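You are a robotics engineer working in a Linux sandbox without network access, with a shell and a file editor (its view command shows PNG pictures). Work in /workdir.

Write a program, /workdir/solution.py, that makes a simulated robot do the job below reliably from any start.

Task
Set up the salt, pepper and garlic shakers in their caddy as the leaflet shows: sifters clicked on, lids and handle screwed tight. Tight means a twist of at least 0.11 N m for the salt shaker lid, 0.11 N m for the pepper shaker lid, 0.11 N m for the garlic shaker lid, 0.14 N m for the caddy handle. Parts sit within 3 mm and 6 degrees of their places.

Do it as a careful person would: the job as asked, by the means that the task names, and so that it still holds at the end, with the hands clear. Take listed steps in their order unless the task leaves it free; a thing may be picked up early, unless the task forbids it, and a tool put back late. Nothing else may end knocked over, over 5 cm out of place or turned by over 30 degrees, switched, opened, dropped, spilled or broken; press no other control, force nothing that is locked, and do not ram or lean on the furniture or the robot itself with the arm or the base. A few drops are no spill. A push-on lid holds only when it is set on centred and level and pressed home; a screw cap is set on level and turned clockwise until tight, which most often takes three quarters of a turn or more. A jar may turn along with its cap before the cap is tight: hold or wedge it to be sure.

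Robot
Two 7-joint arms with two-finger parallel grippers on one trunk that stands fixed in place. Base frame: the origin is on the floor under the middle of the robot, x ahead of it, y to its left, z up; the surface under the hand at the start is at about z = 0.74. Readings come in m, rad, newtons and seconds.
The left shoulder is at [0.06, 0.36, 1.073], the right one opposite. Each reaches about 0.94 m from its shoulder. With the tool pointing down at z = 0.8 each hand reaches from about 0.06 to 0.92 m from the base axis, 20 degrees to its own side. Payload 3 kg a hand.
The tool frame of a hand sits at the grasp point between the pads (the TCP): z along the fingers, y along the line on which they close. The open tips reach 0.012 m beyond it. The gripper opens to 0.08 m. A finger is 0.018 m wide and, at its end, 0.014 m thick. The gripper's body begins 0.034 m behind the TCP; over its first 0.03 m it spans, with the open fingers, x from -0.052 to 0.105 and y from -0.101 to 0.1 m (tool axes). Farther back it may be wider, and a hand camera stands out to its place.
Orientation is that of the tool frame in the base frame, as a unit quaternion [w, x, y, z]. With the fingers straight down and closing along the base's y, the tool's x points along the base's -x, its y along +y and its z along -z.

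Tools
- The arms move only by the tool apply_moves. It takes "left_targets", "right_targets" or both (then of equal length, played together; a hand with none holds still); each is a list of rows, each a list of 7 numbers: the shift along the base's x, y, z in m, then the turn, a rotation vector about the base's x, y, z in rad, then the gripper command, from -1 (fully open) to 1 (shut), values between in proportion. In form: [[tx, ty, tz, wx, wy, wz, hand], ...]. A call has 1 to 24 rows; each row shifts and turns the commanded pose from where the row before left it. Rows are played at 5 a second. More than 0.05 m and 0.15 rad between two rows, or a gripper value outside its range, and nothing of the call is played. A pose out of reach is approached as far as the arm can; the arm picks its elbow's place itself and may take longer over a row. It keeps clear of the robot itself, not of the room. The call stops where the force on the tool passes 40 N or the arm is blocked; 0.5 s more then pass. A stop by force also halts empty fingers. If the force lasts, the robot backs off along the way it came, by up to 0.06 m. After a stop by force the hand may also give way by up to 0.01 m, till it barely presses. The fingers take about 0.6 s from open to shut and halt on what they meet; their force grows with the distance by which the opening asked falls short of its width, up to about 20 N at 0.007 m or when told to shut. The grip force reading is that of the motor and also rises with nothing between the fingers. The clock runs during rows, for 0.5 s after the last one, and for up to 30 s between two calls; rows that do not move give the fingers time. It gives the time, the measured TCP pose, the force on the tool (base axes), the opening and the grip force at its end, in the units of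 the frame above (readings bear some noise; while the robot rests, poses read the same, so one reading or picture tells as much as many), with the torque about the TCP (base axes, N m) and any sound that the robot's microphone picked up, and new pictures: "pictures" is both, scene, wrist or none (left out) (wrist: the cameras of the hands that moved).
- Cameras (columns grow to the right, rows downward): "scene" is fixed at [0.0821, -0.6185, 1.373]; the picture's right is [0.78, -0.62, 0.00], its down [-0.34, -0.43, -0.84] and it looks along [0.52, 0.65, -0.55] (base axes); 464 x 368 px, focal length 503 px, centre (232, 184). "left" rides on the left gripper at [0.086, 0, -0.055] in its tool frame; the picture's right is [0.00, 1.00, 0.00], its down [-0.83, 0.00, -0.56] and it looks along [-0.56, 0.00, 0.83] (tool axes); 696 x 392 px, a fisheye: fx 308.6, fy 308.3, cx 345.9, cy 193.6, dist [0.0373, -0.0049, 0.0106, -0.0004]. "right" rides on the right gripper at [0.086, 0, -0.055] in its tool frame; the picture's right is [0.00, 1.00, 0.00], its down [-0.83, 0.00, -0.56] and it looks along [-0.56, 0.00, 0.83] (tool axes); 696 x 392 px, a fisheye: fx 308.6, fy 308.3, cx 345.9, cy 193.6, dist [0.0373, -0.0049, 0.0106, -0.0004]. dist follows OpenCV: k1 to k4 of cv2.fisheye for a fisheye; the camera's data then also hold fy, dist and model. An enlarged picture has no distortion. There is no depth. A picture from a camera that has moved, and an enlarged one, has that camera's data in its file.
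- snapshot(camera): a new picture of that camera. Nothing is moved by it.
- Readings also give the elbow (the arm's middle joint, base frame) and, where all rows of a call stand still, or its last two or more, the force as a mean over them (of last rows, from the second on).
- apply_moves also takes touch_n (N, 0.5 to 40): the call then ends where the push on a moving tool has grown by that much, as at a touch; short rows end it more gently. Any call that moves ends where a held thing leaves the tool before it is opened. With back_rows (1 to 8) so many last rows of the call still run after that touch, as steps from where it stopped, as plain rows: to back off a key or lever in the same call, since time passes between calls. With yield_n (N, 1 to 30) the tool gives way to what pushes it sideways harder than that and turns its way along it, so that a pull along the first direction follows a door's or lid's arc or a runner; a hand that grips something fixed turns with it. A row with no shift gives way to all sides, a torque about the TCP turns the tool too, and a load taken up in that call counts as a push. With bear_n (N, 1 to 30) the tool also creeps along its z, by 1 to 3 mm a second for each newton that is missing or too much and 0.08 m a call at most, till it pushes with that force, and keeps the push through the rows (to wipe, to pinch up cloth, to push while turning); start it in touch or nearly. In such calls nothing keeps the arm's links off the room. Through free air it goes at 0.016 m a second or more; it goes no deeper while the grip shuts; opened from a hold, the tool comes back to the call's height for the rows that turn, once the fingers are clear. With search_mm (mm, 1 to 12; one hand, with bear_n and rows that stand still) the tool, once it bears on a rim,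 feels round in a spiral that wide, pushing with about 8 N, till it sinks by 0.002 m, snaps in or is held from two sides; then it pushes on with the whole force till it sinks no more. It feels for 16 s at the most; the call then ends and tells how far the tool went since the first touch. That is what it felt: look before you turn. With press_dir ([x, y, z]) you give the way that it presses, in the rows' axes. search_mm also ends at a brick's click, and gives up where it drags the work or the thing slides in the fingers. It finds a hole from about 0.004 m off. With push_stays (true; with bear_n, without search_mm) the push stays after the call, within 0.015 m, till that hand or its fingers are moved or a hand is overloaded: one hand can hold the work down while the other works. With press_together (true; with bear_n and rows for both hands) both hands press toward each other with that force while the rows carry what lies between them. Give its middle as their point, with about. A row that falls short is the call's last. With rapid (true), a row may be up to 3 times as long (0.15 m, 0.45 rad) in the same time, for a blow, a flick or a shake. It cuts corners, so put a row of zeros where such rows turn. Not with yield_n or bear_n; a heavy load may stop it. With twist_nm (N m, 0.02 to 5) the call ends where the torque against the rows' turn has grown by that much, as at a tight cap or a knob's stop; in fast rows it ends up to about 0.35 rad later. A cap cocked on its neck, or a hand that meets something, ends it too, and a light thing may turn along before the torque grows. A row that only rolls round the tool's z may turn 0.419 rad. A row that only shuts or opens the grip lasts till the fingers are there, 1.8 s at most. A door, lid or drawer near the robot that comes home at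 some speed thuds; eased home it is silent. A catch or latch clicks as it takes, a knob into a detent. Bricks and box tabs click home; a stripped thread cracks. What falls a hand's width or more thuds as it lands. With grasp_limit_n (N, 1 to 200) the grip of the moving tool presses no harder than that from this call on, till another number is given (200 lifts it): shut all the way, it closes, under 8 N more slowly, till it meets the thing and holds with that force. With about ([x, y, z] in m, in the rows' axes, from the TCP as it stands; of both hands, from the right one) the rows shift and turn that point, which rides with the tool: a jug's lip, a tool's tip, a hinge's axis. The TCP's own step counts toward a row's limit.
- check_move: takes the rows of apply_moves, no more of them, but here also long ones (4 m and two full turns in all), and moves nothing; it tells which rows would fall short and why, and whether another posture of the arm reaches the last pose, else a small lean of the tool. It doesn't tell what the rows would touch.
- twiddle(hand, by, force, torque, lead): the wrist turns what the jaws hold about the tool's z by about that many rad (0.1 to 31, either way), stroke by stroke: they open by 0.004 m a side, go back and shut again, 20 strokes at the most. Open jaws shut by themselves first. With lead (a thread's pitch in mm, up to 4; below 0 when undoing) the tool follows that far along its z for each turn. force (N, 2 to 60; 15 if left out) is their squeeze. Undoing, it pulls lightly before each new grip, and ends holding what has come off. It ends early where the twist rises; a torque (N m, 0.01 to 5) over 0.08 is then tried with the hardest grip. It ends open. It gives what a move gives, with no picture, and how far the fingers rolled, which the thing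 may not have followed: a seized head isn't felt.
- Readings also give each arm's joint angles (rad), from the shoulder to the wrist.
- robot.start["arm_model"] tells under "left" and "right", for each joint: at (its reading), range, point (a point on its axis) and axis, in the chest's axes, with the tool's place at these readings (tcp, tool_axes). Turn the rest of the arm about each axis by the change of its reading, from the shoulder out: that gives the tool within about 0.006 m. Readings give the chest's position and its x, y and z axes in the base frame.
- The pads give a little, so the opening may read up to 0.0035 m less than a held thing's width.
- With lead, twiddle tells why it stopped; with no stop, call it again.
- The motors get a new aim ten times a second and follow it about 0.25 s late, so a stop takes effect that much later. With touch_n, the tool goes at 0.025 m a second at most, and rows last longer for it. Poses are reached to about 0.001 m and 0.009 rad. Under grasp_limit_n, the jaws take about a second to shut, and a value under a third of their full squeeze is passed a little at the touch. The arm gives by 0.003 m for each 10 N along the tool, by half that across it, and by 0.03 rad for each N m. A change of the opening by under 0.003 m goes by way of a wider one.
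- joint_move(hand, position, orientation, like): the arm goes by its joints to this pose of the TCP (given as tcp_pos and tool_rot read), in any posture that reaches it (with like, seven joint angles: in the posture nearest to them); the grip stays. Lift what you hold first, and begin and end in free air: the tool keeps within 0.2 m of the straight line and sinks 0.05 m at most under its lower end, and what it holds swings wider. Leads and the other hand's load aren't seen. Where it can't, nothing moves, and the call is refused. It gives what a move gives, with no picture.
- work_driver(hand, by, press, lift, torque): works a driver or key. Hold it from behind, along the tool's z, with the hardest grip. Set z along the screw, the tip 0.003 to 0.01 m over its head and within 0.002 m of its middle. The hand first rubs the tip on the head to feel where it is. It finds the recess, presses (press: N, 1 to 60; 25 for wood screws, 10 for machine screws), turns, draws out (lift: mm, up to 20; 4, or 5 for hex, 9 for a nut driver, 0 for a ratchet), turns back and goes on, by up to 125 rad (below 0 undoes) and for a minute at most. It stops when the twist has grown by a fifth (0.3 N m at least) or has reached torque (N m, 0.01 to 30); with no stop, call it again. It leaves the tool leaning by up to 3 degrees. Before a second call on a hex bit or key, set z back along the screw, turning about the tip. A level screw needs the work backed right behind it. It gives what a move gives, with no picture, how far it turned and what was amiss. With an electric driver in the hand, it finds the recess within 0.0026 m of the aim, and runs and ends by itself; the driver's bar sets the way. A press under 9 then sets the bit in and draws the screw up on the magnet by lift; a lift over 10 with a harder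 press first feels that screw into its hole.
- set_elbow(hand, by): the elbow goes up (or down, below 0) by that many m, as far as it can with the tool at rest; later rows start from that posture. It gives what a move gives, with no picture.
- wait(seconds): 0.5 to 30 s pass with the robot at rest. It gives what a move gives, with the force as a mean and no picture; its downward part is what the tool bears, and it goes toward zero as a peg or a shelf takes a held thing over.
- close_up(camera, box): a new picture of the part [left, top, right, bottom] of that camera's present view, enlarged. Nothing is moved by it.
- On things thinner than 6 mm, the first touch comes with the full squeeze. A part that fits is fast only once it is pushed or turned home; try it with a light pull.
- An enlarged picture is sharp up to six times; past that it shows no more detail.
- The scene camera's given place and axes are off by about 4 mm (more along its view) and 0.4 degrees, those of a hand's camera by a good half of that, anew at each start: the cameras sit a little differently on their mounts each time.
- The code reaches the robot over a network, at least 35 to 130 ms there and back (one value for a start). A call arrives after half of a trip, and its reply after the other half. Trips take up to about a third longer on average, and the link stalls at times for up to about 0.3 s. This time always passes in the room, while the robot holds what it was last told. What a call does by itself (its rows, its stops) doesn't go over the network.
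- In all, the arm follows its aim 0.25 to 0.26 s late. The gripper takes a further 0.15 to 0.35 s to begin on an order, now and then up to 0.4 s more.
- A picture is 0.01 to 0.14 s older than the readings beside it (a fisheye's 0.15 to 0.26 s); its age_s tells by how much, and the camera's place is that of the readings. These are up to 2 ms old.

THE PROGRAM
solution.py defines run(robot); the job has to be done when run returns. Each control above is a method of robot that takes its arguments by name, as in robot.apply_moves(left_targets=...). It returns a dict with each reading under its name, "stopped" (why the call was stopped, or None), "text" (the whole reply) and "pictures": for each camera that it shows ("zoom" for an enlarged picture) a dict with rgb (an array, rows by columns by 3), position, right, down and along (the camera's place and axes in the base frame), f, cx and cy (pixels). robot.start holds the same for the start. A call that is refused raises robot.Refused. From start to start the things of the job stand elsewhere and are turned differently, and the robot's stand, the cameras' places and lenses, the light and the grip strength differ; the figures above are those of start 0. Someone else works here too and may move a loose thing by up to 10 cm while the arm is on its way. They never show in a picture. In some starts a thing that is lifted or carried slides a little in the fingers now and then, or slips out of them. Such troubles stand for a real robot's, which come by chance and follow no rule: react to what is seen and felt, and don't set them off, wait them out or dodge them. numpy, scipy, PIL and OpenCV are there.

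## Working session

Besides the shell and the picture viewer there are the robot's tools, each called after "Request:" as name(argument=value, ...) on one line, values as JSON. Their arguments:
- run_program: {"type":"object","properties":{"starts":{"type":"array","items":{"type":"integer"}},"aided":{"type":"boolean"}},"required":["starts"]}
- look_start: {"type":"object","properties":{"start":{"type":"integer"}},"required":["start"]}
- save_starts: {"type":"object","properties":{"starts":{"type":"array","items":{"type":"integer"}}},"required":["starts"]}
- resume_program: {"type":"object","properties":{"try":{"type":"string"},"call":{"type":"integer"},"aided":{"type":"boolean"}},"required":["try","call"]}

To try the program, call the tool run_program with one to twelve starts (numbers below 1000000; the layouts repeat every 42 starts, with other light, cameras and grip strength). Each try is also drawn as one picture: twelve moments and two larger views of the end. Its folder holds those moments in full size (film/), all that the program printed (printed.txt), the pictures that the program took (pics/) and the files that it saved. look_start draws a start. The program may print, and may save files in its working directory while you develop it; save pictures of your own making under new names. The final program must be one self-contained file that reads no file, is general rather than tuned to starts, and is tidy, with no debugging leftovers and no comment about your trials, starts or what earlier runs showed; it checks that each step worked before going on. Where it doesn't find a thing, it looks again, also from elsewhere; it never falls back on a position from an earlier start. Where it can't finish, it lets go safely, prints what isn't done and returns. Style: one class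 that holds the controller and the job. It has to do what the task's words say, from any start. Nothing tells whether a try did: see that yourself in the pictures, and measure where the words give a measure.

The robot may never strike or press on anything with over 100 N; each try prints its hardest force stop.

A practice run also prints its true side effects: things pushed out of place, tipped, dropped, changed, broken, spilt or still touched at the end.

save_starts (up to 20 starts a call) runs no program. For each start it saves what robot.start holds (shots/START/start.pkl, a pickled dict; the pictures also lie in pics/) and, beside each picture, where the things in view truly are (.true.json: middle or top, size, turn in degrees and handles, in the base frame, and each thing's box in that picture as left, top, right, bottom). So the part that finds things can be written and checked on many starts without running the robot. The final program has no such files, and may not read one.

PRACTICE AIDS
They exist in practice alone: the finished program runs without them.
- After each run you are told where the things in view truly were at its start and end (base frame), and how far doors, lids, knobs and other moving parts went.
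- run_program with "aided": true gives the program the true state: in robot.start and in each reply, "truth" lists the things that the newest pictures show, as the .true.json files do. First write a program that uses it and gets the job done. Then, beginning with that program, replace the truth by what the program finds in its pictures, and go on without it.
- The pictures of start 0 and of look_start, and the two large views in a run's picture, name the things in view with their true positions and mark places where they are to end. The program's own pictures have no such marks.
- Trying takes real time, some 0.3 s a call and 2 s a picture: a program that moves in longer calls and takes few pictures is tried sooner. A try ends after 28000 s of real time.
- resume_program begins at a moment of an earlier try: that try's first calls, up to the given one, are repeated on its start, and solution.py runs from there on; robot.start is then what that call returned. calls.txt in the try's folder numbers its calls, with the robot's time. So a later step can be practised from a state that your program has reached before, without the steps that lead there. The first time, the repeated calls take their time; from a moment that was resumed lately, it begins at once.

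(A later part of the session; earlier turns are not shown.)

```bash
cd /workdir && cat src/p2*
```

```text
# ---------------------------------------------------------------- pictures

def chroma(rgb):
    """Log red over green, log blue over green, and log brightness."""
    logs = np.log(rgb + 4)
    return logs[..., 0] - logs[..., 1], logs[..., 2] - logs[..., 1], logs.mean(-1)


def tints(rgb):
    """How blue, red and green each pixel is, from 0 to 1."""
    a, b, _ = chroma(rgb)
    pure = np.stack([1.5 * np.minimum(b, -a), np.minimum(a, a + 1.5 * b), 1.5 * np.minimum(-a, -b)], -1)
    return np.clip((pure - 0.05) / 0.4, 0, 1)


def features(rgb):
    """For each kind of edge but the last, a value that falls across it from the inside out."""
    a, b, light = chroma(rgb)
    off_wood = (np.stack([a, b], -1) - WOOD) @ [[-0.7, 0.7, -0.85], [0.7, 0.7, -0.5]]
    off_wood = np.clip(off_wood / 0.25, 0, 1) * np.interp(np.hypot(a, b), [0.05, 0.11], [0.3, 0.7])[..., None]
    pure = tints(rgb)
    rest = np.stack([-2 * light, np.minimum(6 * a + 2.2 * b, 2.2), np.clip(-2.5 * b - 0.8, 0, 1)], -1)
    return np.concatenate([pure, off_wood + 0.45 * pure, rest], -1)


def white_balance(pictures):
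    """Gains that give the wood, which fills most of these pictures, its usual colour."""
    a, b, _ = chroma(np.concatenate([p['rgb'][::3, ::3] for p in pictures]).astype('f4'))
    wood = (a - b > 0.25) & (a - b < 0.8)
    return np.exp([WOOD[0] - np.median(a[wood]), 0, WOOD[1] - np.median(b[wood])]).astype('f4')


def make_view(picture, gains, camera, hand_blocks=()):
    """A picture with its camera's pose and a mask of what neither the hand nor the lens's rim hides."""
    view = SimpleNamespace(
        rgb=cv2.GaussianBlur(picture['rgb'].astype('f4') * gains, (0, 0), 0.7),
        pose=camera, eye=camera[:3, 3], dist=picture.get('dist'),
        focal=np.array([picture['f'], picture.get('fy', picture['f'])]),
        centre=np.array([picture['cx'], picture['cy']]) - 0.5)
    mask = np.ones(view.rgb.shape[:2], 'u1')
    for block in hand_blocks:
        if local(camera, block)[:, 2].min() > 0.01:
            cv2.fillConvexPoly(mask, cv2.convexHull(np.round(project(view, block)).astype('i4')), 0)
    if view.dist is not None:
        rows, columns = np.ogrid[:mask.shape[0], :mask.shape[1]]
        mask[np.hypot(columns - view.centre[0], rows - view.centre[1]) > 1.1 * view.focal[0]] = 0
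    mask[[0, -1]] = mask[:, [0, -1]] = 0
    view.mask = cv2.erode(mask, np.ones((7, 7))) > 0
    return view


def fisheye_factor(view, angle):
    return np.polyval([*view.dist[::-1], 1], angle ** 2)


def project(view, points):
    p = local(view.pose, points)
    if view.dist is None:
        scale = 1 / np.maximum(p[..., 2], 1e-3)
    else:
        off_axis = np.hypot(p[..., 0], p[..., 1]) + 1e-12
        angle = np.arctan2(off_axis, p[..., 2])
        scale = angle * fisheye_factor(view, np.minimum(angle, 1.3)) / off_axis
    return p[..., :2] * scale[..., None] * view.focal + view.centre


def on_level(view, pixels, z):
    """Where the rays through pixels meet the height z."""
    xy = (np.asarray(pixels) - view.centre) / view.focal
    if view.dist is not None:
        angle = radius = np.linalg.norm(xy, axis=-1, keepdims=True) + 1e-12
        for _ in range(5):
            angle = radius / fisheye_factor(view, angle)
        xy = xy * np.tan(np.minimum(angle, 1.5)) / radius
    rays = np.concatenate([xy, np.ones_like(xy[..., :1])], -1) @ view.pose[:3, :3].T
    return view.eye + rays * (z - view.eye[2]) / np.minimum(rays[..., 2:], -1e-3)


def sample(image, pixels):
    grid = np.ascontiguousarray(pixels, 'f4')
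    return cv2.remap(image, grid, None, cv2.INTER_LINEAR, borderMode=cv2.BORDER_REPLICATE)


def shows(view, points):
    pixels = np.clip(project(view, points), 0, np.array(view.mask.shape[::-1]) - 1).astype(int)
    return view.mask[pixels[..., 1], pixels[..., 0]]


# ---------------------------------------------------------------- outlines
# An outline is an array with a row for each edge point: its place, the edge's direction
# (the inside lies to the left of it), and what the inside looks like.

def edge_rows(points, directions, inside):
    return np.column_stack([points, unit(directions), np.broadcast_to(inside, len(points))])


def path_edges(corners, inside, spacing=3):
    """Edge points along a path through corners given in mm."""
    rows = []
    for a, b in zip(np.array(corners[:-1], float), np.array(corners[1:], float)):
        length = np.linalg.norm(b - a)
        steps = np.linspace(1.5 / length, 1 - 1.5 / length, int(length / spacing) + 1)[:, None]
        rows.append(edge_rows((a + (b - a) * steps) * MM, np.tile(b - a, (len(steps), 1)), inside))
    return np.vstack(rows)


def circle_edges(radius, z, inside, count, sense=1):
    spokes = ring(count)
    return edge_rows((spokes * radius + UP * z) * MM, sense * np.cross(UP, spokes), inside)


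def silhouette(profile, eye, inside):
    """The outline of a round part seen from eye, without what the part itself hides."""
    z, r = np.array(profile, float).T * MM
    spokes = ring(int(10 + 1.8 * r.max() / MM))
    slope = np.diff(r) / np.diff(z)
    facing = (spokes @ eye)[:, None] - r[:-1] - slope * (eye[2] - z[:-1]) > 0
    facing = np.column_stack([np.full(len(spokes), eye[2] < z[0]), facing,
                              np.full(len(spokes), eye[2] > z[-1])])
    i, k = np.nonzero(facing[:, 1:] != facing[:, :-1])
    points = [spokes[i] * r[k, None] + UP * z[k, None]]
    directions = [np.cross(UP, spokes[i]) * np.where(facing[i, k + 1], 1, -1)[:, None]]
    heights = np.arange(z[0] + 1.2 * MM, z[-1] - MM, 2.5 * MM)
    k = np.searchsorted(z, heights) - 1
    radii = np.interp(heights, z, r)
    cosine = (radii + slope[k] * (eye[2] - heights)) / max(np.hypot(*eye[:2]), 1e-6)
    side = np.abs(cosine) < 0.97
    for sense in (1, -1):
        angle = np.arctan2(eye[1], eye[0]) + sense * np.arccos(cosine[side])
        out = np.column_stack([np.cos(angle), np.sin(angle), 0 * angle])
        points.append(out * radii[side, None] + UP * heights[side, None])
        directions.append(sense * (out * slope[k][side, None] + UP))
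    points, directions = np.vstack(points), np.vstack(directions)
    rays = eye - points
    along = (np.r_[z, heights] - points[:, 2:]) / (rays[:, 2:] + 1e-12)
    miss = np.linalg.norm(points[:, None, :2] + along[..., None] * rays[:, None, :2], axis=2) - np.r_[r, radii]
    free = miss.min(1) > -0.05 * MM
    return edge_rows(points[free], directions[free], inside)


def jar_face(colour):
    y, x = -LABEL.plane, LABEL.half
    band = [(-x, y, LABEL.band), (x, y, LABEL.band), (x, y, LABEL.top), (-x, y, LABEL.top)]
    paper = [band[0], (-x, y, LABEL.foot), (x, y, LABEL.foot), band[1]]
    return np.vstack([path_edges(band + band[:1], colour, 2.5), path_edges(paper, ANY, 5)])


def caddy_tags():
    rows = []
    for spice in SPICES:
        left, right = POCKET[spice][0] / MM + np.array([-1, 1]) * TAG.half
        corners = [(left, *TAG.low), (right, *TAG.low), (right, *TAG.high), (left, *TAG.high)]
        rows.append(path_edges(corners + corners[:1], COLOUR[spice], 4))
    return np.vstack(rows)


def caddy_rim():
    x, y, z = RIM.end, RIM.back, RIM.z
    square = RIM.pocket * np.array([(1, 1, 0), (-1, 1, 0), (-1, -1, 0), (1, -1, 0), (1, 1, 0)])
    paths = [[(x, -34, z), (x, y, z), (-x, y, z), (-x, -34, z)]]
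    paths += [square + [*pocket[:2] / MM, z] for pocket in POCKET.values()]
    return np.vstack([path_edges(path, ANY, 6) for path in paths])


PAD_EDGES = np.vstack([path_edges(line, DARK, 0.8) for line in [*PAD_LINES, *PAD_LINES[:, ::-1] * [1, -1, 1]]])
JAR_FACES = {colour: jar_face(colour) for colour in COLOUR.values()}
JAR_FOOT = path_edges([(x, -FILLING.half, FILLING.foot) for x in (-16, 16)], ANY)
CADDY_TAGS = caddy_tags()
CADDY_RIM = caddy_rim()


def facing_quarters(eye, least):
    """The turns that bring a jar's first face to each of those that face eye by at least that cosine."""
    quarters = [turn(UP * k * np.pi / 2) for k in range(4)]
    return [q for q in quarters if -unit(eye @ q - np.array([0, -LABEL.plane, LABEL.band]) * MM)[1] > least]


def outline(kind, colour, view, pose):
    """The edges of a part that face a camera and are large enough for it, in the part's frame."""
    eye = local(pose, view.eye)
    pixel = np.linalg.norm(eye) / view.focal[0]
    close = bool(pixel < 0.5 * MM)
    rows = [np.zeros((0, 7))]
    if kind == 'pads':
        rows.append(PAD_EDGES)
    elif kind == 'caddy':
        if unit(eye - CADDY_TAGS[:, :3].mean(0)) @ [0, -0.62, 0.79] > 0.2:
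            rows.append(CADDY_TAGS)
        rows.append(CADDY_RIM)
        if close:
            rows.append(silhouette(STUD_PROFILE, eye - STUD, ANY) + [*STUD, 0, 0, 0, 0])
    elif kind == 'jar':
        face = np.vstack([JAR_FACES[colour], *[JAR_FOOT] * close])
        for quarter in facing_quarters(eye, max(0.15, pixel / (4.5 * MM))):
            rows.append(edge_rows(face[:, :3] @ quarter.T, face[:, 3:6] @ quarter.T, face[:, 6]))
        if unit(eye - UP * HEIGHT[kind])[2] > 0.4:
            rows.append(circle_edges(FILLING.radius, FILLING.top, ANY, 24))
        elif close:
            neck = silhouette([(FILLING.neck, FILLING.radius), (FILLING.top, FILLING.radius)], eye, ANY)
            rows.append(neck[neck[:, 2] > FILLING.neck * MM])
    elif kind == 'handle':
        z = PROFILE[kind][1][0]
        body, collar = silhouette(PROFILE[kind], eye, WALNUT), circle_edges(12.45, 18, BRASS, 32, sense=-1)
        body[body[:, 2] < (z + 0.1) * MM, 6] = BRASS
        rows += [body, collar[unit(collar[:, :2]) @ unit(eye - UP * z * MM)[:2] > 0.2]]
    else:
        rows.append(silhouette(PROFILE[kind], eye, colour + GLOSSY))
        if kind == 'sifter' and eye[2] > 0.04 and close:
            rows.append(circle_edges(1.7, HEIGHT[kind] / MM, colour, 8, sense=-1))
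    return np.vstack(rows)


# ---------------------------------------------------------------- fitting

def find_edges(view, others, pose, edges, reach):
    """Seeks the picture's edge across each point of an outline, up to reach away.

    Returns the points in view, their outward normals, the edges' offsets along these,
    how clear each edge is (0 to 1), the size of a pixel there and the kind of each edge.
    """
    points = place(pose, edges[:, :3])
    keep = shows(view, points) & ~hidden(others, view.eye, points)
    points, edges = points[keep], edges[keep]
    if not len(points):
        return (points, points, *np.zeros((4, 0)))
    inside = edges[:, 6].astype(int)
    normals = unit(np.cross(edges[:, 3:6] @ pose[:3, :3].T, view.eye - points))
    pixels = project(view, points)
    across = project(view, points + normals * MM) - pixels
    pixel = MM / np.linalg.norm(across, axis=1)
    span = max(reach / np.median(pixel), 1.5)
    step = max(span / 24, 0.75, 0.12 * MM / np.median(pixel))
    count = int(np.ceil(span / step))
    offsets = np.arange(-count - 3, count + 4) * step
    rgb = sample(view.rgb, pixels[:, None] + unit(across)[:, None] * offsets[:, None])
    rise = np.linalg.norm(rgb[:, 2:] - rgb[:, :-2], axis=2)
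    rows = np.arange(len(points))
    value, logs = features(rgb)[rows, :, np.minimum(inside, BRASS)], np.log(rgb + 12)
    fall = np.where((inside == ANY)[:, None], 3 * np.abs(logs[:, 1:-5] - logs[:, 5:-1]).max(2),
                    value[:, :-6] - value[:, 6:])
    fall = np.clip(fall, 0, 1) * ((rise[:, 2:-2] >= rise[:, 1:-3]) & (rise[:, 2:-2] >= rise[:, 3:-1]))
    best = np.argmax(fall * rise[:, 2:-2] ** 0.2 / (1 + (offsets[3:-3] / span) ** 2), axis=1)
    clear = np.clip(fall[rows, best] / 0.2 - 0.4, 0, 1)
    before, peak, after = (rise[rows, best + k] for k in (1, 2, 3))
    fraction = np.clip((after - before) / np.maximum(2 * (2 * peak - before - after), 1e-6), -0.5, 0.5)
    return points, normals, (offsets[best + 3] + fraction * step) * pixel, clear, pixel, inside


def robust_step(rows, offsets, weights, scale, stiffness, drift):
    """The change of pose that meets most offsets, under a prior from which it has drifted so far."""
    step = np.zeros(6)
    for width in (3, 1.5, 1):
        w = weights / (1 + ((offsets - rows @ step) / (scale * width)) ** 2) ** 2
        step = np.linalg.solve((rows.T * w) @ rows + stiffness, (rows.T * w) @ offsets - stiffness @ drift)
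    return step


LOOSE = (0.03, 0.03, 0.03, 0.5, 0.5, 0.5)
LEVEL = (0.03, 0.03, 0.002, 1e-3, 1e-3, 0.5)
FLAT = (0.03, 0.03, 1e-5, 1e-4, 1e-4, 0.5)


def fit(views, kind, colour, pose, reaches, others=NOTHING, spread=LOOSE, axes=np.eye(3)):
    """Fits a part's outline to views, seeking edges within each of reaches (mm) in turn.

    spread is how far the pose may be off, as shifts and turns along axes. Returns the pose
    and its support: about the share of the outline in view that lies on edges.
    """
    basis = np.kron(np.eye(2), axes)
    stiffness = basis @ np.diag(np.array(spread) ** -2.0) @ basis.T
    drift = np.zeros(6)
    for reach in reaches:
        found = [find_edges(view, others, pose, outline(kind, colour, view, pose), reach * MM)
                 for view in views]
        points, normals, offsets, clear, pixel, inside = map(np.concatenate, zip(*found))
        if clear.sum() < 6:
            return pose, 0.0
        centre = middle(kind, pose)
        rows = np.hstack([normals, np.cross(points - centre, normals)])
        scale = np.maximum(reach * MM / 2.5, pixel)
        faint = (inside == ANY) & (kind == 'jar')
        trust = clear * np.where(faint, np.minimum(np.maximum(1.5 * MM, 3 * pixel) / (reach * MM), 1) ** 3, 1)
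        step = robust_step(rows, offsets, trust / scale ** 2, scale, stiffness, drift)
        pose, drift = moved(turned(pose, step[3:], centre), step[:3]), drift + step
    met = clear * (np.abs(offsets - rows @ step) < 0.25 * MM + 0.6 * pixel)
    worth = np.where(faint, 0.35, 1)
    return pose, met @ worth / (worth.sum() + 15)
```

```bash
cd /workdir && cat src/p3* src/p4*
```

```text
# ---------------------------------------------------------------- the table from above

CELL = 0.0025
CORNER = np.array([0.15, -0.7])
GRID = CORNER + CELL * np.stack(np.meshgrid(np.arange(400), np.arange(560), indexing='ij'), -1)


def cells(points):
    return np.clip(np.round((points[..., :2] - CORNER) / CELL).astype(int), 0, np.array(GRID.shape[:2]) - 1)


def from_above(views, images, z, stride=1):
    """Each view's image laid onto the plane at height z, and how far each cell of it can be trusted."""
    grid = GRID[::stride, ::stride]
    points = np.dstack([grid, np.full(grid.shape[:2], z)])
    layers, weights = [], []
    for view, image in zip(views, images):
        layers.append(sample(image, project(view, points)))
        weights.append(shows(view, points) * unit(view.eye - points)[..., 2] ** 3)
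    return np.array(layers), np.array(weights, 'f4')


def blend(layers, weights):
    return (layers * weights).sum(0) / (weights.sum(0) + 0.02)


def along_lines(image, lines, angle, cell=CELL):
    """For each cell, the image's mean over line segments (mm) turned by angle and moved there."""
    points = np.vstack([np.linspace(a, b, int(np.linalg.norm(np.subtract(a, b))) + 1) for a, b in lines])
    steps = np.round(points @ turn(UP * angle)[:2, :2].T * MM / cell).astype(int)
    half = np.abs(steps).max(0)
    kernel = np.zeros(2 * half + 1, 'f4')
    np.add.at(kernel, tuple((steps + half).T), 1 / len(steps))
    return cv2.filter2D(image.astype('f4'), -1, kernel, borderType=cv2.BORDER_CONSTANT)


def strongest(scores, angles, level=TABLE):
    """The best of a stack of score maps, one for each angle, and the pose that it stands for."""
    k, i, j = np.unravel_index(np.argmax(scores), np.shape(scores))
    return scores[k][i, j], frame(turn(UP * angles[k]), [*GRID[i, j], level])


def find_leaflet(views):
    """The leaflet's blocks, from the line on which its white sheet meets the table and from its sides."""
    white = []
    for view in views:
        a, b, light = chroma(view.rgb)
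        white.append(((np.hypot(a, b) < 0.15) & (light > np.median(light) - 0.5)).astype('f4'))
    paper = blend(*from_above(views, white, TABLE))
    angles = np.radians(np.arange(-30, 31, 1.5))
    sheet = [((x, -205), (x, 205)) for x in (4, 10)]
    around = [((x, -205), (x, 205)) for x in (-4, -10)] + [((4, y), (12, y)) for y in range(-260, 261) if abs(y) > 230]
    score, pose = strongest([along_lines(paper, sheet, a) - along_lines(paper, around, a) for a in angles], angles)
    if score < 0.3:
        return []
    face = place(pose, np.array([[(z / 2, y, z) for y in range(-280, 281)] for z in range(10, 120, 5)]) * MM)
    across = blend(np.array([sample(image, project(view, face)) for view, image in zip(views, white)]),
                   np.array([shows(view, face) for view in views])).mean(0)
    margins = np.r_[[-1] * 10, [1] * 10, [0] * 401, [1] * 10, [-1] * 10]
    pose = moved(pose, pose[:3, 1] * (np.correlate(across, margins).argmax() - 60) * MM)
    wedge = [(x, y, z) for x, z in ((-2, 0), (133, 266), (200, 266), (200, 0)) for y in (-211, 211)]
    return [place(pose, np.array(wedge) * MM)]


def find_boards(views):
    """The blocks of the two boards and of the rails at their far ends."""
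    layers, weights = from_above(views, [chroma(view.rgb)[2] for view in views], TABLE + BOARD)
    slopes = np.array([np.gradient(layer) for layer in layers])
    angles = np.radians(np.arange(-24, 25, 1.5))
    sharp = []
    for angle in angles:
        turned_slopes = np.einsum('ab,vahw->bvhw', turn(UP * angle)[:2, :2].astype('f4'), slopes)
        ridge = np.abs(turned_slopes) - np.abs(turned_slopes[::-1])
        sharp.append([blend(np.clip(part / 0.05, 0, 1), weights) for part in ridge])
    slabs, rails, free = [], [], 1
    for half in (100, 65):
        scores = [free * (along_lines(across, [((x, -half), (x, half)) for x in (-135, 135)], angle) * half
                          + along_lines(along, [((-135, y), (135, y)) for y in (-half, half)], angle) * 135)
                  for angle, (across, along) in zip(angles, sharp)]
        score, pose = strongest(scores, angles)
        if score > 0.3 * (135 + half):
            slabs.append(place(pose, box((-135, 135), (-half, half), (0, 9))))
            rails.append(place(pose, box((122, 136), (-half, half), (0, 39))))
            if half == 100:
                rails.append(place(pose, drum(4, 0, 19) + [0.075, -0.072, 0]))
            free = np.linalg.norm(GRID - pose[:2, 3], axis=2) > 0.2
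    return slabs, rails


def cloth_heights(views):
    """How high the towel and the shirt may reach over each cell, carved from their silhouettes."""
    masks = []
    for view in views:
        a, b, _ = chroma(view.rgb)
        cloth = ((a < -0.15) & (np.abs(b) < 0.16)) | ((a > 0.31) & (b < -0.42))
        cloth = cv2.morphologyEx(cv2.medianBlur(cloth.astype('u1'), 3), cv2.MORPH_CLOSE, np.ones((7, 7)))
        masks.append(cloth.astype('f4'))
    heights, solid = 0, True
    for z in np.arange(0.005, 0.11, 0.01):
        solid = solid & (blend(*from_above(views, masks, TABLE + z, 2)) > (0.5 if z < 0.01 else 0.8))
        if z < 0.01:
            _, labels, stats, _ = cv2.connectedComponentsWithStats(solid.astype('u1'))
            solid &= stats[labels, cv2.CC_STAT_AREA] * (2 * CELL) ** 2 > 0.002
        heights = heights + 0.01 * solid
    return TABLE + np.kron(heights, np.ones((2, 2)))


# ---------------------------------------------------------------- finding parts

def patches(view, colour):
    """The middles and the long axes' ends of the patches of a colour, in pixels."""
    mask = (tints(view.rgb)[..., colour] > 0.3) & view.mask
    contours, _ = cv2.findContours(mask.astype('u1'), cv2.RETR_EXTERNAL, cv2.CHAIN_APPROX_NONE)
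    return [cv2.convexHull(contour)[:, 0].astype(float) for contour in contours if cv2.contourArea(contour) > 20]


def footprint(view, hull, z):
    """The middle, long direction, length and width of a patch that lies at height z."""
    centre, size, degrees = cv2.minAreaRect((on_level(view, hull, z)[:, :2] / MM).astype('f4'))
    angle = np.radians(degrees + 90 * (size[1] > size[0]))
    return np.array([*centre, z / MM]) * MM, angle, max(size) * MM, min(size) * MM


def through(pose, point, target):
    """The pose, shifted so that its own point comes to lie at target."""
    return moved(pose, target - place(pose, point))


def colour_seeds(view, kind, colour):
    """Rough poses of a part, one or more for each patch of its colour."""
    seeds = []
    if kind == 'caddy':
        for spice in SPICES:
            tag = np.array([POCKET[spice][0] / MM, *np.add(TAG.low, TAG.high) / 2]) * MM
            for hull in patches(view, COLOUR[spice]):
                centre, angle, length, _ = footprint(view, hull, TABLE + tag[2])
                if 0.045 < length < 0.08:
                    seeds += [through(frame(turn(UP * (angle + flip))), tag, centre) for flip in (0, np.pi)]
        return seeds
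    for hull in patches(view, colour):
        if kind == 'jar':
            band = np.array([0, -LABEL.plane, (LABEL.band + LABEL.top) / 2]) * MM
            for pitch in np.radians([0, -22, 18, -90]):
                lying = resting(kind, frame(turn([pitch, 0, 0])), TABLE + 0.003)
                centre, angle, length, width = footprint(view, hull, place(lying, band)[2])
                for flip in (0, np.pi):
                    pose = through(frame(turn(UP * (angle + flip))) @ lying, band, centre)
                    if 0.022 < length < 0.06 and width < 0.03 and local(pose, view.eye)[1] < -0.03:
                        seeds.append(pose)
        else:
            centre, _, length, width = footprint(view, hull, TABLE + 0.004 + HEIGHT[kind] * 0.6)
            if 0.025 < length < 0.085 and width > 0.014:
                seeds.append(through(np.eye(4), UP * HEIGHT[kind] * 0.6, centre))
    return seeds


def brownness(view):
    """How much each pixel looks like the handle's dark wood beside the table's."""
    a, b, light = chroma(view.rgb)
    size = 2 * int(view.focal[0] / 10) + 1
    around = cv2.medianBlur(np.clip(light * 45, 0, 255).astype('u1'), size) / 45
    warm = np.clip((a - 0.12) / 0.08, 0, 1) * np.clip((0.7 - a) / 0.1, 0, 1) * np.clip((-b - 0.08) / 0.08, 0, 1)
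    return (warm * np.clip((around - light) / 0.6 + (a + b + 0.06) / 0.25, 0, 1)).astype('f4')


def handle_seeds(views, count=4):
    """Rough poses of the handle: brown columns and brown bars on the table."""
    images = [brownness(view) for view in views]
    levels = [blend(*from_above(views, images, TABLE + z, 2)) for z in np.arange(0.018, 0.12, 0.02)]
    angles = np.arange(12) * np.pi / 12
    ridge = lambda image: image - cv2.blur(image, (11, 11))
    scores = [np.mean([ridge(level) for level in levels], 0)]
    scores += [along_lines(ridge(levels[0]), [((-50, 0), (50, 0))], angle, 2 * CELL) for angle in angles]
    seeds = []
    for stack in (np.array(scores[:1]), np.array(scores[1:])):
        for _ in range(count):
            k, i, j = np.unravel_index(stack.argmax(), stack.shape)
            spot = np.array([*GRID[2 * i, 2 * j], TABLE + 0.002])
            stack[:, max(i - 5, 0):i + 6, max(j - 5, 0):j + 6] = -1
            if len(stack) == 1:
                seeds.append(frame(position=spot))
                continue
            for flip, shift in product((0, np.pi), (0.048, 0.06, 0.072)):
                pose = frame(turn(UP * (angles[k] + flip)) @ turn([0, np.pi / 2, 0]))
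                seeds.append(through(pose, UP * shift, spot + UP * 0.013))
    return seeds


def upside_down(kind, pose):
    """The pose turned over, so that the part's outline stays much as it was."""
    pivot = (LABEL.band + LABEL.top) / 2 * MM if kind == 'jar' else HEIGHT[kind] / 2
    return turned(pose, pose[:3, 0] * np.pi, place(pose, UP * pivot))


def greyness(views, pose):
    """The share of a jar's faces, below their coloured bands, that shows as paper or salt or pepper."""
    face = box(np.linspace(-16, 16, 7), [-LABEL.plane], np.linspace(10, 52, 12))
    grey = [0]
    for view in views:
        for quarter in facing_quarters(local(pose, view.eye), 0.4):
            points = place(pose, face @ quarter.T)
            a, b, _ = chroma(sample(view.rgb, project(view, points)[None])[0])
            grey += list(np.hypot(a, b)[shows(view, points)] < 0.13)
    return np.mean(grey)


def plausible(kind, pose):
    """1 if a part could rest like this on the table or on a board, and down to 0.6 if it could not."""
    lowest = TABLE + pose[2, 3] - resting(kind, pose)[2, 3]
    hover = max(TABLE - lowest, lowest - TABLE - BOARD)
    slant = abs(wrap(4 * tilt(pose))) / 4 * (kind in ('jar', 'handle'))
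    return min(np.interp(hover, [0.004, 0.015], [1, 0.6]), np.interp(slant, [0.42, 0.52], [1, 0.6]))


def alike(kind, a, b):
    axis = 0 if kind == 'caddy' else 2
    return np.linalg.norm(middle(kind, a) - middle(kind, b)) < 0.004 and a[:3, axis] @ b[:3, axis] > 0.99


def best_fit(views, part, seeds, reaches, others):
    """The fits of a part from each of the seeds, as pairs of a score and a pose, the best first."""
    found, tried = [], []
    spread = LEVEL if part.kind == 'caddy' else LOOSE
    for seed in seeds:
        if any(alike(part.kind, seed, pose) for pose in tried):
            continue
        pose, support = fit(views, part.kind, part.colour, seed, reaches, others, spread)
        if part.kind == 'jar' and abs(pose[2, 2]) < 0.6 and support > 0.2:
            pose = max(pose, upside_down('jar', pose), key=lambda option: greyness(views, option))
        tried += [seed, pose]
        found.append((support * plausible(part.kind, pose), pose))
    return sorted(found, key=lambda entry: -entry[0])


def variants(kind, pose):
    """The pose and those that an outline may be mistaken for."""
    if kind not in ('sifter', 'lid'):
        return [pose]
    level = through(np.eye(4), UP * HEIGHT[kind] / 2, middle(kind, pose))
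    return [pose, level] + [turned(level, 0.45 * axis, middle(kind, pose)) for axis in ring(5)]


def search(views, parts, known, leaflet, others):
    """Finds parts in wide views, away from the known ones. Returns triples of score, part and pose."""
    def vacant(kind, pose):
        centre = middle(kind, pose)
        return (0.25 < centre[0] < 1.05 and abs(centre[1]) < 0.66 and gaps(leaflet, centre)[0] > 0.005
                and gaps(taken, centre).min() > 0.002)

    taken, options, found = solids(known), [], []
    for part in parts:
        if part.kind == 'handle':
            seeds = handle_seeds(views)
        else:
            seeds = [seed for view in views for seed in colour_seeds(view, part.kind, part.colour)]
        reaches = (8, 6, 4, 3, 2, 1.5)
        fits = best_fit(views, part, [seed for seed in seeds if vacant(part.kind, seed)], reaches, others)
        again = [option for _, pose in fits[:6] for option in variants(part.kind, pose)]
        fits += best_fit(views, part, again, reaches[2:], others)
        options += [(score, part, pose) for score, pose in fits if score > 0.25]
    for score, part, pose in sorted(options, key=lambda option: -option[0] - (option[1].kind == 'caddy')):
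        if all(part is not other for _, other, _ in found) and vacant(part.kind, pose):
            found.append((score, part, pose))
            known = known + [place(pose, block) for block in blocks(part.kind)]
            taken = solids(known)
    return found


# ---------------------------------------------------------------- the arms

DOWN = np.diag([-1.0, 1.0, -1.0])
REACH = 0.717
TWIST = 2.72


def tool(position, yaw=0.0, lean=0.0):
    """A tool pose. At yaw 0 the camera is on the robot's side; a positive lean lifts it."""
    return frame(turn(UP * yaw) @ DOWN @ turn([0, lean, 0]), position)


def leaning(pose):
    return np.pi - tilt(pose)


def backed(pose, distance):
    return moved(pose, -distance * pose[:3, 2])


def raised(pose, z):
    return moved(pose, UP * max(z - pose[2, 3], 0))


def shoulder(hand):
    return np.array([0.06, 0.36 * SIDE[hand], 1.073])


def wrist(hand, pose):
    """The wrist's centre, which sits off the tool's axis on the side of the shoulder."""
    on_axis = place(pose, -0.207 * UP)
    toward = shoulder(hand) - on_axis
    return on_axis + 0.088 * unit(toward - pose[:3, 2] * (toward @ pose[:3, 2]))


def stretch(hand, pose):
    return np.linalg.norm(wrist(hand, pose) - shoulder(hand))


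def twist(hand, pose):
    """About how far the last joint is turned from the middle of its range."""
    x, y, _ = local(pose, shoulder(hand))
    return wrap(np.arctan2(y, x) + SIDE[hand] * np.pi / 4)


def posture(hand, pose):
    """A tool pose as its position, its lean, and its yaw as the last joint's range allows it."""
    lean = swing(-UP, pose[:3, 2])
    upright = turn(-lean) @ pose[:3, :3] @ DOWN
    x, y, _ = pose[:3, 3] - shoulder(hand)
    expected = np.arctan2(y, x) - SIDE[hand] * np.pi / 4 + twist(hand, pose)
    return np.r_[pose[:3, 3], lean, expected + wrap(np.arctan2(upright[1, 0], upright[0, 0]) - expected)]


def path(hand, start, goal, step):
    """Poses a row apart, from start to goal, that stay within the arm's reach and twist."""
    a, b = posture(hand, start), posture(hand, goal)
    count = int(np.ceil(max(np.linalg.norm((b - a)[:3]) / step, np.linalg.norm((b - a)[3:]) / 0.13, 1e-6)))
    poses = []
    for p in np.linspace(a, b, count + 1)[1:]:
        pose = frame(turn(p[3:6]) @ turn(UP * p[6]) @ DOWN, p[:3])
        excess = max(stretch(hand, pose) - REACH - 0.001, 0)
        poses.append(moved(pose, excess * unit((shoulder(hand) - p[:3]) * [1, 1, 0])))
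    return poses


def skin(block, spacing):
    """Points on the faces of a block with eight corners."""
    corners = block.reshape(2, 2, 2, 3)
    sizes = [np.linalg.norm(block[k] - block[0]) for k in (4, 2, 1)]
    steps = np.array(list(product(*(np.linspace(0, 1, int(size / spacing) + 2) for size in sizes))))
    steps = steps[(steps % 1 == 0).any(1)]
    return np.einsum('na,nb,nc,abcd->nd', *np.stack([1 - steps.T, steps.T], -1), corners)


@cache
def hand_points(opening):
    """Points on the hand, those on the pads first."""
    spacings = (8, 8, 12, 12, 17, 15, 15, 20, 40)
    return np.vstack([skin(block, spacing * MM) for block, spacing in zip(gripper_blocks(opening), spacings)])


PAD_POINTS = 2 * len(skin(gripper_blocks(0)[0], 8 * MM))
WRIST_POINTS = 0.075 * np.vstack([-UP, *(ring(12) * np.cos(a) - UP * np.sin(a) for a in (0, 0.45, 0.9))])


def grasps(kind, lean):
    """The tool's poses in a part's frame for a grasp at this lean to the part's axis, each with a cost."""
    at = lambda height, back=0: backed(tool(UP * height * MM, 0, lean), back * MM)
    along = np.cos(lean)
    if kind == 'jar':
        return [(at(65), 0), (at(73), 3)] if along > 0.8 else [(at(65), 0), (at(46), 0), (at(28), 0.3)]
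    if kind == 'handle':
        return [(at(108.5), 0)] if along > 0.85 else [(at(107, 4), 0.5 * (along < 0.5)), (at(62, 2), 6 * (along > 0.5))]
    if abs(along) < 0.4:
        return [(at(HEIGHT[kind] / MM / 2), 0)]
    tips = 12.5 * abs(along) + 9 * abs(np.sin(lean))
    clearances = {'sifter': [(2, 0), (4, 2.5)], 'lid': [(5, 0), (14, 1.5), (17.5, 4)]}[kind]
    centred = [(at(tips + clear if along > 0 else HEIGHT[kind] / MM - tips - clear), cost) for clear, cost in clearances]
    short = [(moved(pose, [np.sign(lean) * 5 * MM, 0, 0]), cost + 2) for pose, cost in centred if along < 0.96]
    return centred + short
```

```bash
cd /workdir && sed -n 1,400p src/p5*
```

```text
# ---------------------------------------------------------------- the job

OPEN, SHUT = 0.08, 0.0
CRUISE = TABLE + 0.155      # the hand and its load cross the table above this height
WIDTH = {'jar': 0.046, 'sifter': 0.035, 'lid': 0.043, 'handle': 0.030}
OVERLAP = {'jar': 0.0285, 'sifter': 0.0085, 'lid': 0.018, 'handle': 0.010}   # of a part with its seat
THREAD = {'lid': SimpleNamespace(lead=3.0, travel=0.0044, torque=0.2, squeeze=17),
          'handle': SimpleNamespace(lead=1.25, travel=0.0035, torque=0.24, squeeze=27)}
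STROKE = 1.0                # how far a leaning hand turns a thread with one grip
# Where the left hand looks over the table from, as x, y, z, yaw and lean; the right hand mirrors it.
LOOKOUTS = [[(0.42, 0.32, 1.05, 0, 0.2), (0.62, 0.35, 1.04, -1.1, 0.15), (0.62, 0.19, 1.03, 0.5, 0.3)],
            [(0.70, 0.22, 1.0, 0, -0.1), (0.45, 0.19, 1.0, 1.2, 0.1), (0.32, 0.19, 1.05, -0.5, -0.2)]]
PARKED = (0.40, 0.52, 1.05, 0, 0)
CLOSE_REACHES = (4, 3, 2, 1.2, 0.8, 0.5, 0.4)
first = itemgetter(0)


def own_side(hand, x, y, z, yaw, lean):
    return tool((x, y * SIDE[hand], z), yaw * SIDE[hand], lean)


def differ(a, b):
    """The distance and the angle between two poses."""
    return np.linalg.norm(a[:3, 3] - b[:3, 3]), np.linalg.norm(turn_vector(a[:3, :3].T @ b[:3, :3]))


def spins(kind, pose):
    """The poses that look the same as this one."""
    count = 4 if kind == 'jar' else 36
    return [pose @ frame(turn(UP * k * 2 * np.pi / count)) for k in range(count)]


def spun_like(kind, pose, other):
    """Of the poses that look the same as this one, the nearest to another."""
    if kind in PROFILE:
        return frame(turn(swing(other[:3, 2], pose[:3, 2])) @ other[:3, :3], pose[:3, 3])
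    return min(spins(kind, pose), key=lambda option: differ(option, other)[1])


def squared(kind, pose):
    """The pose of a round part, spun until its y is level."""
    if kind not in PROFILE or abs(pose[2, 2]) > 0.9999:
        return pose
    return pose @ frame(turn(UP * np.arctan2(pose[2, 1], pose[2, 0])))


def levelled(pose, about):
    return turned(pose, swing(pose[:3, 2], UP), about)


def flattened(kind, pose):
    """The nearest pose in which a part stands on an end or lies on a side."""
    pose = squared(kind, pose)
    axis = pose[:3, np.argmax(np.abs(pose[2, :3]))]
    return turned(pose, swing(axis, UP * np.sign(axis[2])), middle(kind, pose))


class Job:
    """The controller and the job. A step that goes wrong raises RuntimeError and is tried anew."""

    def __init__(self, robot):
        self.robot = robot
        self.readings = robot.start
        self.grip = dict.fromkeys(SIDE, OPEN)
        self.cameras = {}
        self.slabs, self.rails, self.leaflet, self.cloth = [], [], [], None
        self.held = self.active = None
        self.snapped = False
        self.shunned = []
        self.caddy = self.part('caddy', 'caddy')
        jars = [self.part(f'{spice} shaker', 'jar', COLOUR[spice], self.caddy, POCKET[spice]) for spice in SPICES]
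        sifters = [self.part(f'{spice} sifter', 'sifter', jar.colour, jar, UP * 0.0835)
                   for spice, jar in zip(SPICES, jars)]
        lids = [self.part(f'{spice} shaker lid', 'lid', jar.colour, jar, UP * 0.0762)
                for spice, jar in zip(SPICES, jars)]
        handle = self.part('caddy handle', 'handle', DARK, self.caddy, STUD + UP * THREAD['handle'].travel)
        self.stages = [jars, sifters, lids, [handle]]
        self.parts = [self.caddy, *jars, *sifters, *lids, handle]

    @staticmethod
    def part(name, kind, colour=DARK, base=None, seat=None):
        return SimpleNamespace(name=name, kind=kind, colour=colour, base=base, seat=seat,
                               pose=None, lost=True, mounted=False, fast=False, tries=0, searches=0)

    # ------------------------------------------------------------ moving

    def tcp(self, hand):
        w, *xyz = self.readings[f'{hand}_tool_rot']
        return frame(Rotation.from_quat([*xyz, w]).as_matrix(), self.readings[f'{hand}_tcp_pos'])

    def opening(self, hand):
        return self.readings[f'{hand}_opening']

    def note(self, reply):
        """Takes in a reply's readings and follows what is held."""
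        self.readings = reply
        self.snapped |= 'snap' in str(reply.get('heard'))
        if self.held:
            hand, part = self.held.hand, self.held.part
            self.update(part, self.tcp(hand) @ self.held.pose)
            if self.opening(hand) < 0.5 * self.held.width:
                self.held, part.lost = None, True
                raise RuntimeError(f'the {part.name} slipped out of the fingers')
        return reply

    def move(self, ways, step=0.04, rest=0, **options):
        """Takes each hand through its list of poses. Returns why the move stopped early, or None."""
        rows = {}
        for hand, way in ways.items():
            poses = [self.tcp(hand)]
            for goal in way:
                poses += path(hand, poses[-1], goal, step)
            rows[hand] = [[*(b[:3, 3] - a[:3, 3]), *turn_vector(b[:3, :3] @ a[:3, :3].T)]
                          for a, b in zip(poses, poses[1:])]
        count = max(map(len, rows.values())) + rest
        targets = {f'{hand}_targets': [[*map(float, row), 1 - 2 * self.grip[hand] / OPEN]
                                       for row in own + [[0] * 6] * (count - len(own))]
                   for hand, own in rows.items()}
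        for first in range(0, count, 24):
            batch = {name: own[first:first + 24] for name, own in targets.items()}
            stopped = self.note(self.robot.apply_moves(**batch, **options))['stopped']
            if stopped:
                return stopped
        return None

    def go(self, hand, *way, **options):
        """A move that has to arrive."""
        stopped = self.move({hand: way}, **options)
        distance, angle = differ(self.tcp(hand), way[-1])
        if stopped or distance > 0.02 or angle > 0.06:
            self.shunned.append((hand, way[-1]))
            raise RuntimeError(f'the {hand} hand did not arrive: {stopped}')

    def set_grip(self, hand, opening, limit=200):
        self.grip[hand] = opening
        self.move({hand: []}, rest=1, grasp_limit_n=limit)

    def cruising(self, hand, *poses):
        """The height of the TCP at which the hand and its load, turned as in any of poses, clear everything."""
        points = np.vstack(gripper_blocks(OPEN))
        if self.held and self.held.hand == hand:
            points = np.vstack([points, place(self.held.pose, np.vstack(blocks(self.held.part.kind)))])
        return CRUISE - min((points @ pose[2, :3]).min() for pose in poses)

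    def way_to(self, hand, goal):
        """Poses that lead up and across to the goal, raised to the cruising height."""
        start = self.tcp(hand)
        z = self.cruising(hand, start, *path(hand, start, goal, 1))
        return [raised(start, z), raised(goal, z), raised(goal, self.cruising(hand, goal))]

    def come_over(self, hand, goal):
        """Brings a hand to rest above a pose, with the other one out of its way."""
        other = next(name for name in SIDE if name != hand)
        parked = own_side(other, *PARKED)
        if differ(self.tcp(other), parked)[0] > 0.03:
            self.move({other: self.way_to(other, parked)})
        self.active = hand
        self.go(hand, *self.way_to(hand, goal), rest=2)

    # ------------------------------------------------------------ looking

    def view(self, hand, picture):
        tcp, camera = self.tcp(hand), self.cameras[hand]
        fingers = [place(tcp, block) for block in gripper_blocks(self.opening(hand))[:5]]
        return make_view(picture, camera.gains, tcp @ camera.mount, fingers)

    def wide_view(self, hand):
        return self.view(hand, self.robot.snapshot(camera=hand)['pictures'][hand])

    def close_view(self, hand, *parts):
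        lens = self.cameras[hand].lens
        lens.pose = self.tcp(hand) @ self.cameras[hand].mount
        pixels = project(lens, np.vstack([block for part in parts for block in self.blocks_of(part)]))
        size = np.array(lens.mask.shape[::-1])
        half = int(np.clip(np.ptp(pixels, axis=0).max() / 2 + 30, 55, size[1] / 2 - 1))
        centre = np.clip((pixels.min(0) + pixels.max(0)) / 2, half, size - half).astype(int)
        reply = self.robot.close_up(camera=hand, box=[*map(int, centre - half), *map(int, centre + half)])
        return self.view(hand, reply['pictures']['zoom'])

    def calibrate(self, hand, pictures):
        """Finds a camera's colour cast from the wood, and its mount from the open fingers' pads."""
        gains = white_balance(pictures)
        views = [make_view(picture, gains, MOUNT) for picture in pictures]
        pads, support = fit(views, 'pads', DARK, np.eye(4), (5, 4, 3, 2, 1, 0.7, 0.5, 0.5), spread=[0.002] * 6)
        mount = np.linalg.inv(pads) @ MOUNT if support > 0.4 else MOUNT
        self.cameras[hand] = SimpleNamespace(gains=gains, mount=mount, lens=views[0])

    def survey(self, lookouts):
        """Looks over the table with both hands and finds all loose things."""
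        self.grip = dict.fromkeys(SIDE, OPEN)
        shots = []
        for lookout in lookouts:
            self.move({hand: self.way_to(hand, own_side(hand, *lookout)) for hand in SIDE}, rest=3)
            shots += [(hand, self.readings, self.robot.snapshot(camera=hand)['pictures'][hand]) for hand in SIDE]
        for hand in SIDE.keys() - self.cameras.keys():
            self.calibrate(hand, [picture for name, _, picture in shots if name == hand])
        views = []
        for hand, self.readings, picture in shots:
            views.append(self.view(hand, picture))
        if self.cloth is None:
            self.leaflet = find_leaflet(views)
            self.slabs, self.rails = find_boards(views)
            self.cloth = cloth_heights(views)
        self.find(views, [part for part in self.parts if not part.mounted], 0.3)

    def find(self, views, parts, least):
        """Seeks parts in wide views, and takes what is found with more than the least support."""
        placed = [part for part in self.parts if not part.lost and not any(self.rests_on(part, p) for p in parts)]
        known = [block for part in placed for block in self.blocks_of(part)]
        others = solids(self.leaflet + self.rails + known)
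        for support, part, pose in search(views, parts, known, solids(self.leaflet), others):
            if support > least:
                self.update(part, self.settled(part, views, pose, (4, 3, 2, 1.5), others))

    def glance(self, hand):
        """Checks the loose things in a hand's wide view, and follows those that have moved."""
        view = self.wide_view(hand)
        loose = [part for part in self.parts if not part.mounted and not (self.held and self.held.part is part)]
        for part in loose:
            if not part.lost:
                others = self.hiding(part)
                points = place(part.pose, outline(part.kind, part.colour, view, part.pose)[:, :3])
                if (shows(view, points) & ~hidden(others, view.eye, points)).sum() > 0.7 * len(points):
                    part.lost = fit([view], part.kind, part.colour, part.pose, (4, 3, 2, 1.5), others)[1] < 0.28
        if any(part.lost for part in loose):
            self.find([view], [part for part in loose if part.lost], 0.5)

    def inspect(self, part, views):
        """Measures a loose part in close views."""
        others, reaches = self.hiding(part), (8, 6, *CLOSE_REACHES)
        pose = best_fit(views, part, variants(part.kind, part.pose), reaches, others)[0][1]
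        pose = self.settled(part, views, pose, CLOSE_REACHES, others)
        if fit(views, part.kind, part.colour, pose, CLOSE_REACHES[-1:], others)[1] < 0.5:
            part.lost = True
            raise RuntimeError(f'the {part.name} is not where it was')
        self.update(part, spun_like(part.kind, pose, part.pose))

    def refit(self, part, view):
        """Measures an upright part that should be about where it is believed to be. Tells whether it is."""
        lean = 0.004 if part.kind == 'jar' else 0.05
        spread = LEVEL if part is self.caddy else (0.004, 0.004, 0.003, lean, lean, 0.1)
        start = levelled(part.pose, middle(part.kind, part.pose))
        pose, support = fit([view], part.kind, part.colour, start, CLOSE_REACHES, self.hiding(part), spread)
        if support > 0.38:
            self.update(part, pose)
        return support > 0.38

    def measure(self, hand, *parts):
        """Measures the caddy or parts in it, from where the hand is or else from a step aside."""
        tcp = self.tcp(hand)
        aside = moved(tcp, np.copysign(0.08, -tcp[0, 1]) * tcp[:3, 1])
        for way in ([], [raised(aside, self.cruising(hand, tcp))]):
            if way:
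                self.move({hand: way}, rest=2)
            view = self.close_view(hand, *parts)
            missing = [part for part in parts if not self.refit(part, view)]
            if not missing:
                return
        for part in (self.caddy, *missing):
            part.lost, part.mounted, part.fast = True, False, False
        raise RuntimeError(f'the {missing[0].name} is not where it was')

    def measure_held(self):
        """Measures how the held part sits in the fingers. Tells whether it could be made out."""
        hand, part = self.held.hand, self.held.part
        view, tcp = self.close_view(hand, part), self.tcp(hand)
        taken = tcp @ self.held.taken
        spread = (0.005, 0.002, 0.005, 0.05, 0.2, 0.05)
        seeds = [moved(turned(taken, tcp[:3, 1] * angle, tcp[:3, 3]), -UP * sag)
                 for sag in (0, 0.007, 0.014, 0.021) for angle in (0, -0.25, 0.25, -0.55, 0.55)]
        fits = [fit([view], part.kind, part.colour, seed, (6, *CLOSE_REACHES), spread=spread, axes=tcp[:3, :3])
                for seed in seeds]
        pose, support = max(fits, key=lambda result: result[1] - min(differ(result[0], taken)[1] / 3, 0.07))
        if support > 0.42:
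            self.held.pose = np.linalg.inv(tcp) @ pose
            self.update(part, pose)
        return support > 0.42

    # ------------------------------------------------------------ what is where

    def rests_on(self, part, base):
        return part is base or (part.mounted and self.rests_on(part.base, base))

    def level_under(self, part, point):
        """The height of the table, a board or the caddy's pockets under a point."""
        spot = np.array([*point[:2], TABLE + 0.001])
        if part is not self.caddy and gaps(solids(self.blocks_of(self.caddy)), spot).min() < 0:
            return TABLE + POCKET['salt'][2]
        return TABLE + BOARD * (gaps(solids(self.slabs), spot).min() < 0.002)

    def settled(self, part, views, pose, reaches, others):
        """The pose, or one near it that fits about as well and in which the part rests flat."""
        flat = resting(part.kind, flattened(part.kind, pose), self.level_under(part, middle(part.kind, pose)))
        flat, support = fit(views, part.kind, part.colour, flat, reaches, others, FLAT)
        free = fit(views, part.kind, part.colour, pose, reaches[-1:], others)[1]
        return flat if support > free - 0.04 else pose

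    def update(self, base, pose):
        """Gives a part a new pose; what is mounted on it goes along."""
        for part in self.parts:
            if part is not base and self.rests_on(part, base):
                part.pose = pose @ np.linalg.inv(base.pose) @ part.pose
        base.pose, base.lost = pose, False

    @staticmethod
    def blocks_of(part):
        return [] if part.pose is None else [place(part.pose, block) for block in blocks(part.kind)]

    def around(self, part):
        """The blocks of everything but this part, the boards and the table."""
        return self.leaflet + self.rails + [block for other in self.parts if other is not part
                                            for block in self.blocks_of(other)]

    def hiding(self, part):
        return solids(self.around(part))

    def seat(self, part):
        """The pose of a part that has been set on its base, but not yet screwed."""
        position = place(part.base.pose, part.seat)
        return frame(levelled(part.base.pose, position)[:3, :3], position)

    def misfit(self, part):
        """How far a part is beside its seat, how far above it, and how much it leans."""
        offset = middle(part.kind, part.pose) - middle(part.kind, self.seat(part))
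        return np.hypot(*offset[:2]), offset[2], tilt(part.pose)

    def note_seated(self, part):
        """Notes whether a part, as last seen, sits on its base."""
        beside, above, lean = self.misfit(part)
        part.mounted = beside < 0.004 and -0.007 < above < 0.003 and lean < 0.1
        part.fast = part.mounted and (part.kind == 'jar' or part.kind == 'sifter' and self.snapped)

    # ------------------------------------------------------------ planning

    def room(self, part, near):
        """The solids near a point. Those that the fingers have to come close to count for less."""
        floor = [box((0, 2000), (-1000, 1000), (0, TABLE / MM))] + self.slabs
        if not self.held and np.linalg.norm(near - middle(part.kind, part.pose)) < 0.001:
            floor += self.blocks_of(part)
        things = self.leaflet + [block for block in self.around(part)
                                 if np.linalg.norm(block.mean(0)[:2] - near[:2]) < 0.36]
        room = solids(floor + things)
        room.margins = np.array([0.0015] * len(floor) + [0.005] * len(things))
        return room

    def crowding(self, hand, poses, opening, room):
        """How near a hand's poses bring it to things, and how deep into cloth."""
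        points = np.array([np.vstack([place(pose, hand_points(opening)), wrist(hand, pose) + WRIST_POINTS])
                           for pose in poses])
        gap = gaps(room, points).min((0, 1))
        rows, columns = np.moveaxis(cells(points), -1, 0)
        sunk = np.where(self.cloth[rows, columns] > TABLE, self.cloth[rows, columns] - points[..., 2], 0).clip(0)
        return (4 * np.exp(-gap.clip(0) / room.margins).sum() + 4000 * (-gap).clip(0).sum()
                + 200 * sunk[:, :PAD_POINTS].max() + 150 * sunk.max())

    def cost(self, hand, poses, opening, room):
        """How bad a hand's poses are: near the arm's limits, crowded, tried in vain, or a long way round."""
        lean, wound = leaning(poses[0]), abs(twist(hand, poses[0]))
        spans = [stretch(hand, pose) for pose in poses]
        if lean > 0.95 or wound > TWIST or max(spans) > REACH or min(spans) < 0.27:
            return np.inf
        vain = sum(name == hand and np.less(differ(raised(pose, 2), raised(poses[0], 2)), (0.06, 0.4)).all()
                   for name, pose in self.shunned)
        effort = 0.5 * min(differ(self.tcp(hand), poses[0])[1], 0.6) + 0.5 * (hand != self.active)
        return (self.crowding(hand, poses, opening, room) + 3 * vain + effort + 0.02 * wound ** 4 + lean ** 2
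                + np.interp(max(spans), [0.27, 0.4, 0.6, 0.69, REACH], [2, 0, 0, 0.4, 1.5]))

    def grasp_cost(self, hand, part, pose, grasp, room):
        """The cost of a grasp (the tool's pose in the part's frame), with that of a blocked view."""
        tcp = pose @ grasp
        cost = self.cost(hand, [backed(tcp, d) for d in (0, 0.025, 0.07)], self.jaws(part), room)
        if np.isfinite(cost):
            eye = place(backed(tcp, 0.07), MOUNT[:3, 3])
            cost += 4 * hidden(room.hiding, eye, place(pose, np.vstack(blocks(part.kind)))).mean()
        return cost

    @staticmethod
    def jaws(part):
        return WIDTH[part.kind] + 0.009

    def best_release(self, hand, part, grasp, goals):
        """The cost and the tool pose for putting a part down at the best of goals, with this grasp."""
        options = [(extra + self.cost(hand, [pose @ grasp], self.jaws(part), room), pose @ grasp)
                   for extra, room, poses in goals for pose in poses]
        return min(options, key=first, default=(np.inf, None))

    def seat_goals(self, part):
        seat = self.seat(part)
        return [(0, self.room(part, seat[:3, 3]), spins(part.kind, seat))]

    def free_spots(self, part, radius):
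        """A few places on the bare table, far from other things and near the caddy."""
        spots = box(np.arange(380, 760, 20), np.arange(-460, 461, 20), [TABLE / MM])
        bare = cv2.distanceTransform((self.cloth <= TABLE).astype('u1'), cv2.DIST_L2, 3) * CELL
        free = np.minimum(gaps(solids(self.slabs + self.around(part)), spots + UP * 0.004).min(1),
                          bare[tuple(cells(spots).T)])
        merit = free.clip(0, 0.1) - 0.1 * np.linalg.norm(spots - self.caddy.pose[:3, 3], axis=1)
        chosen = []
```

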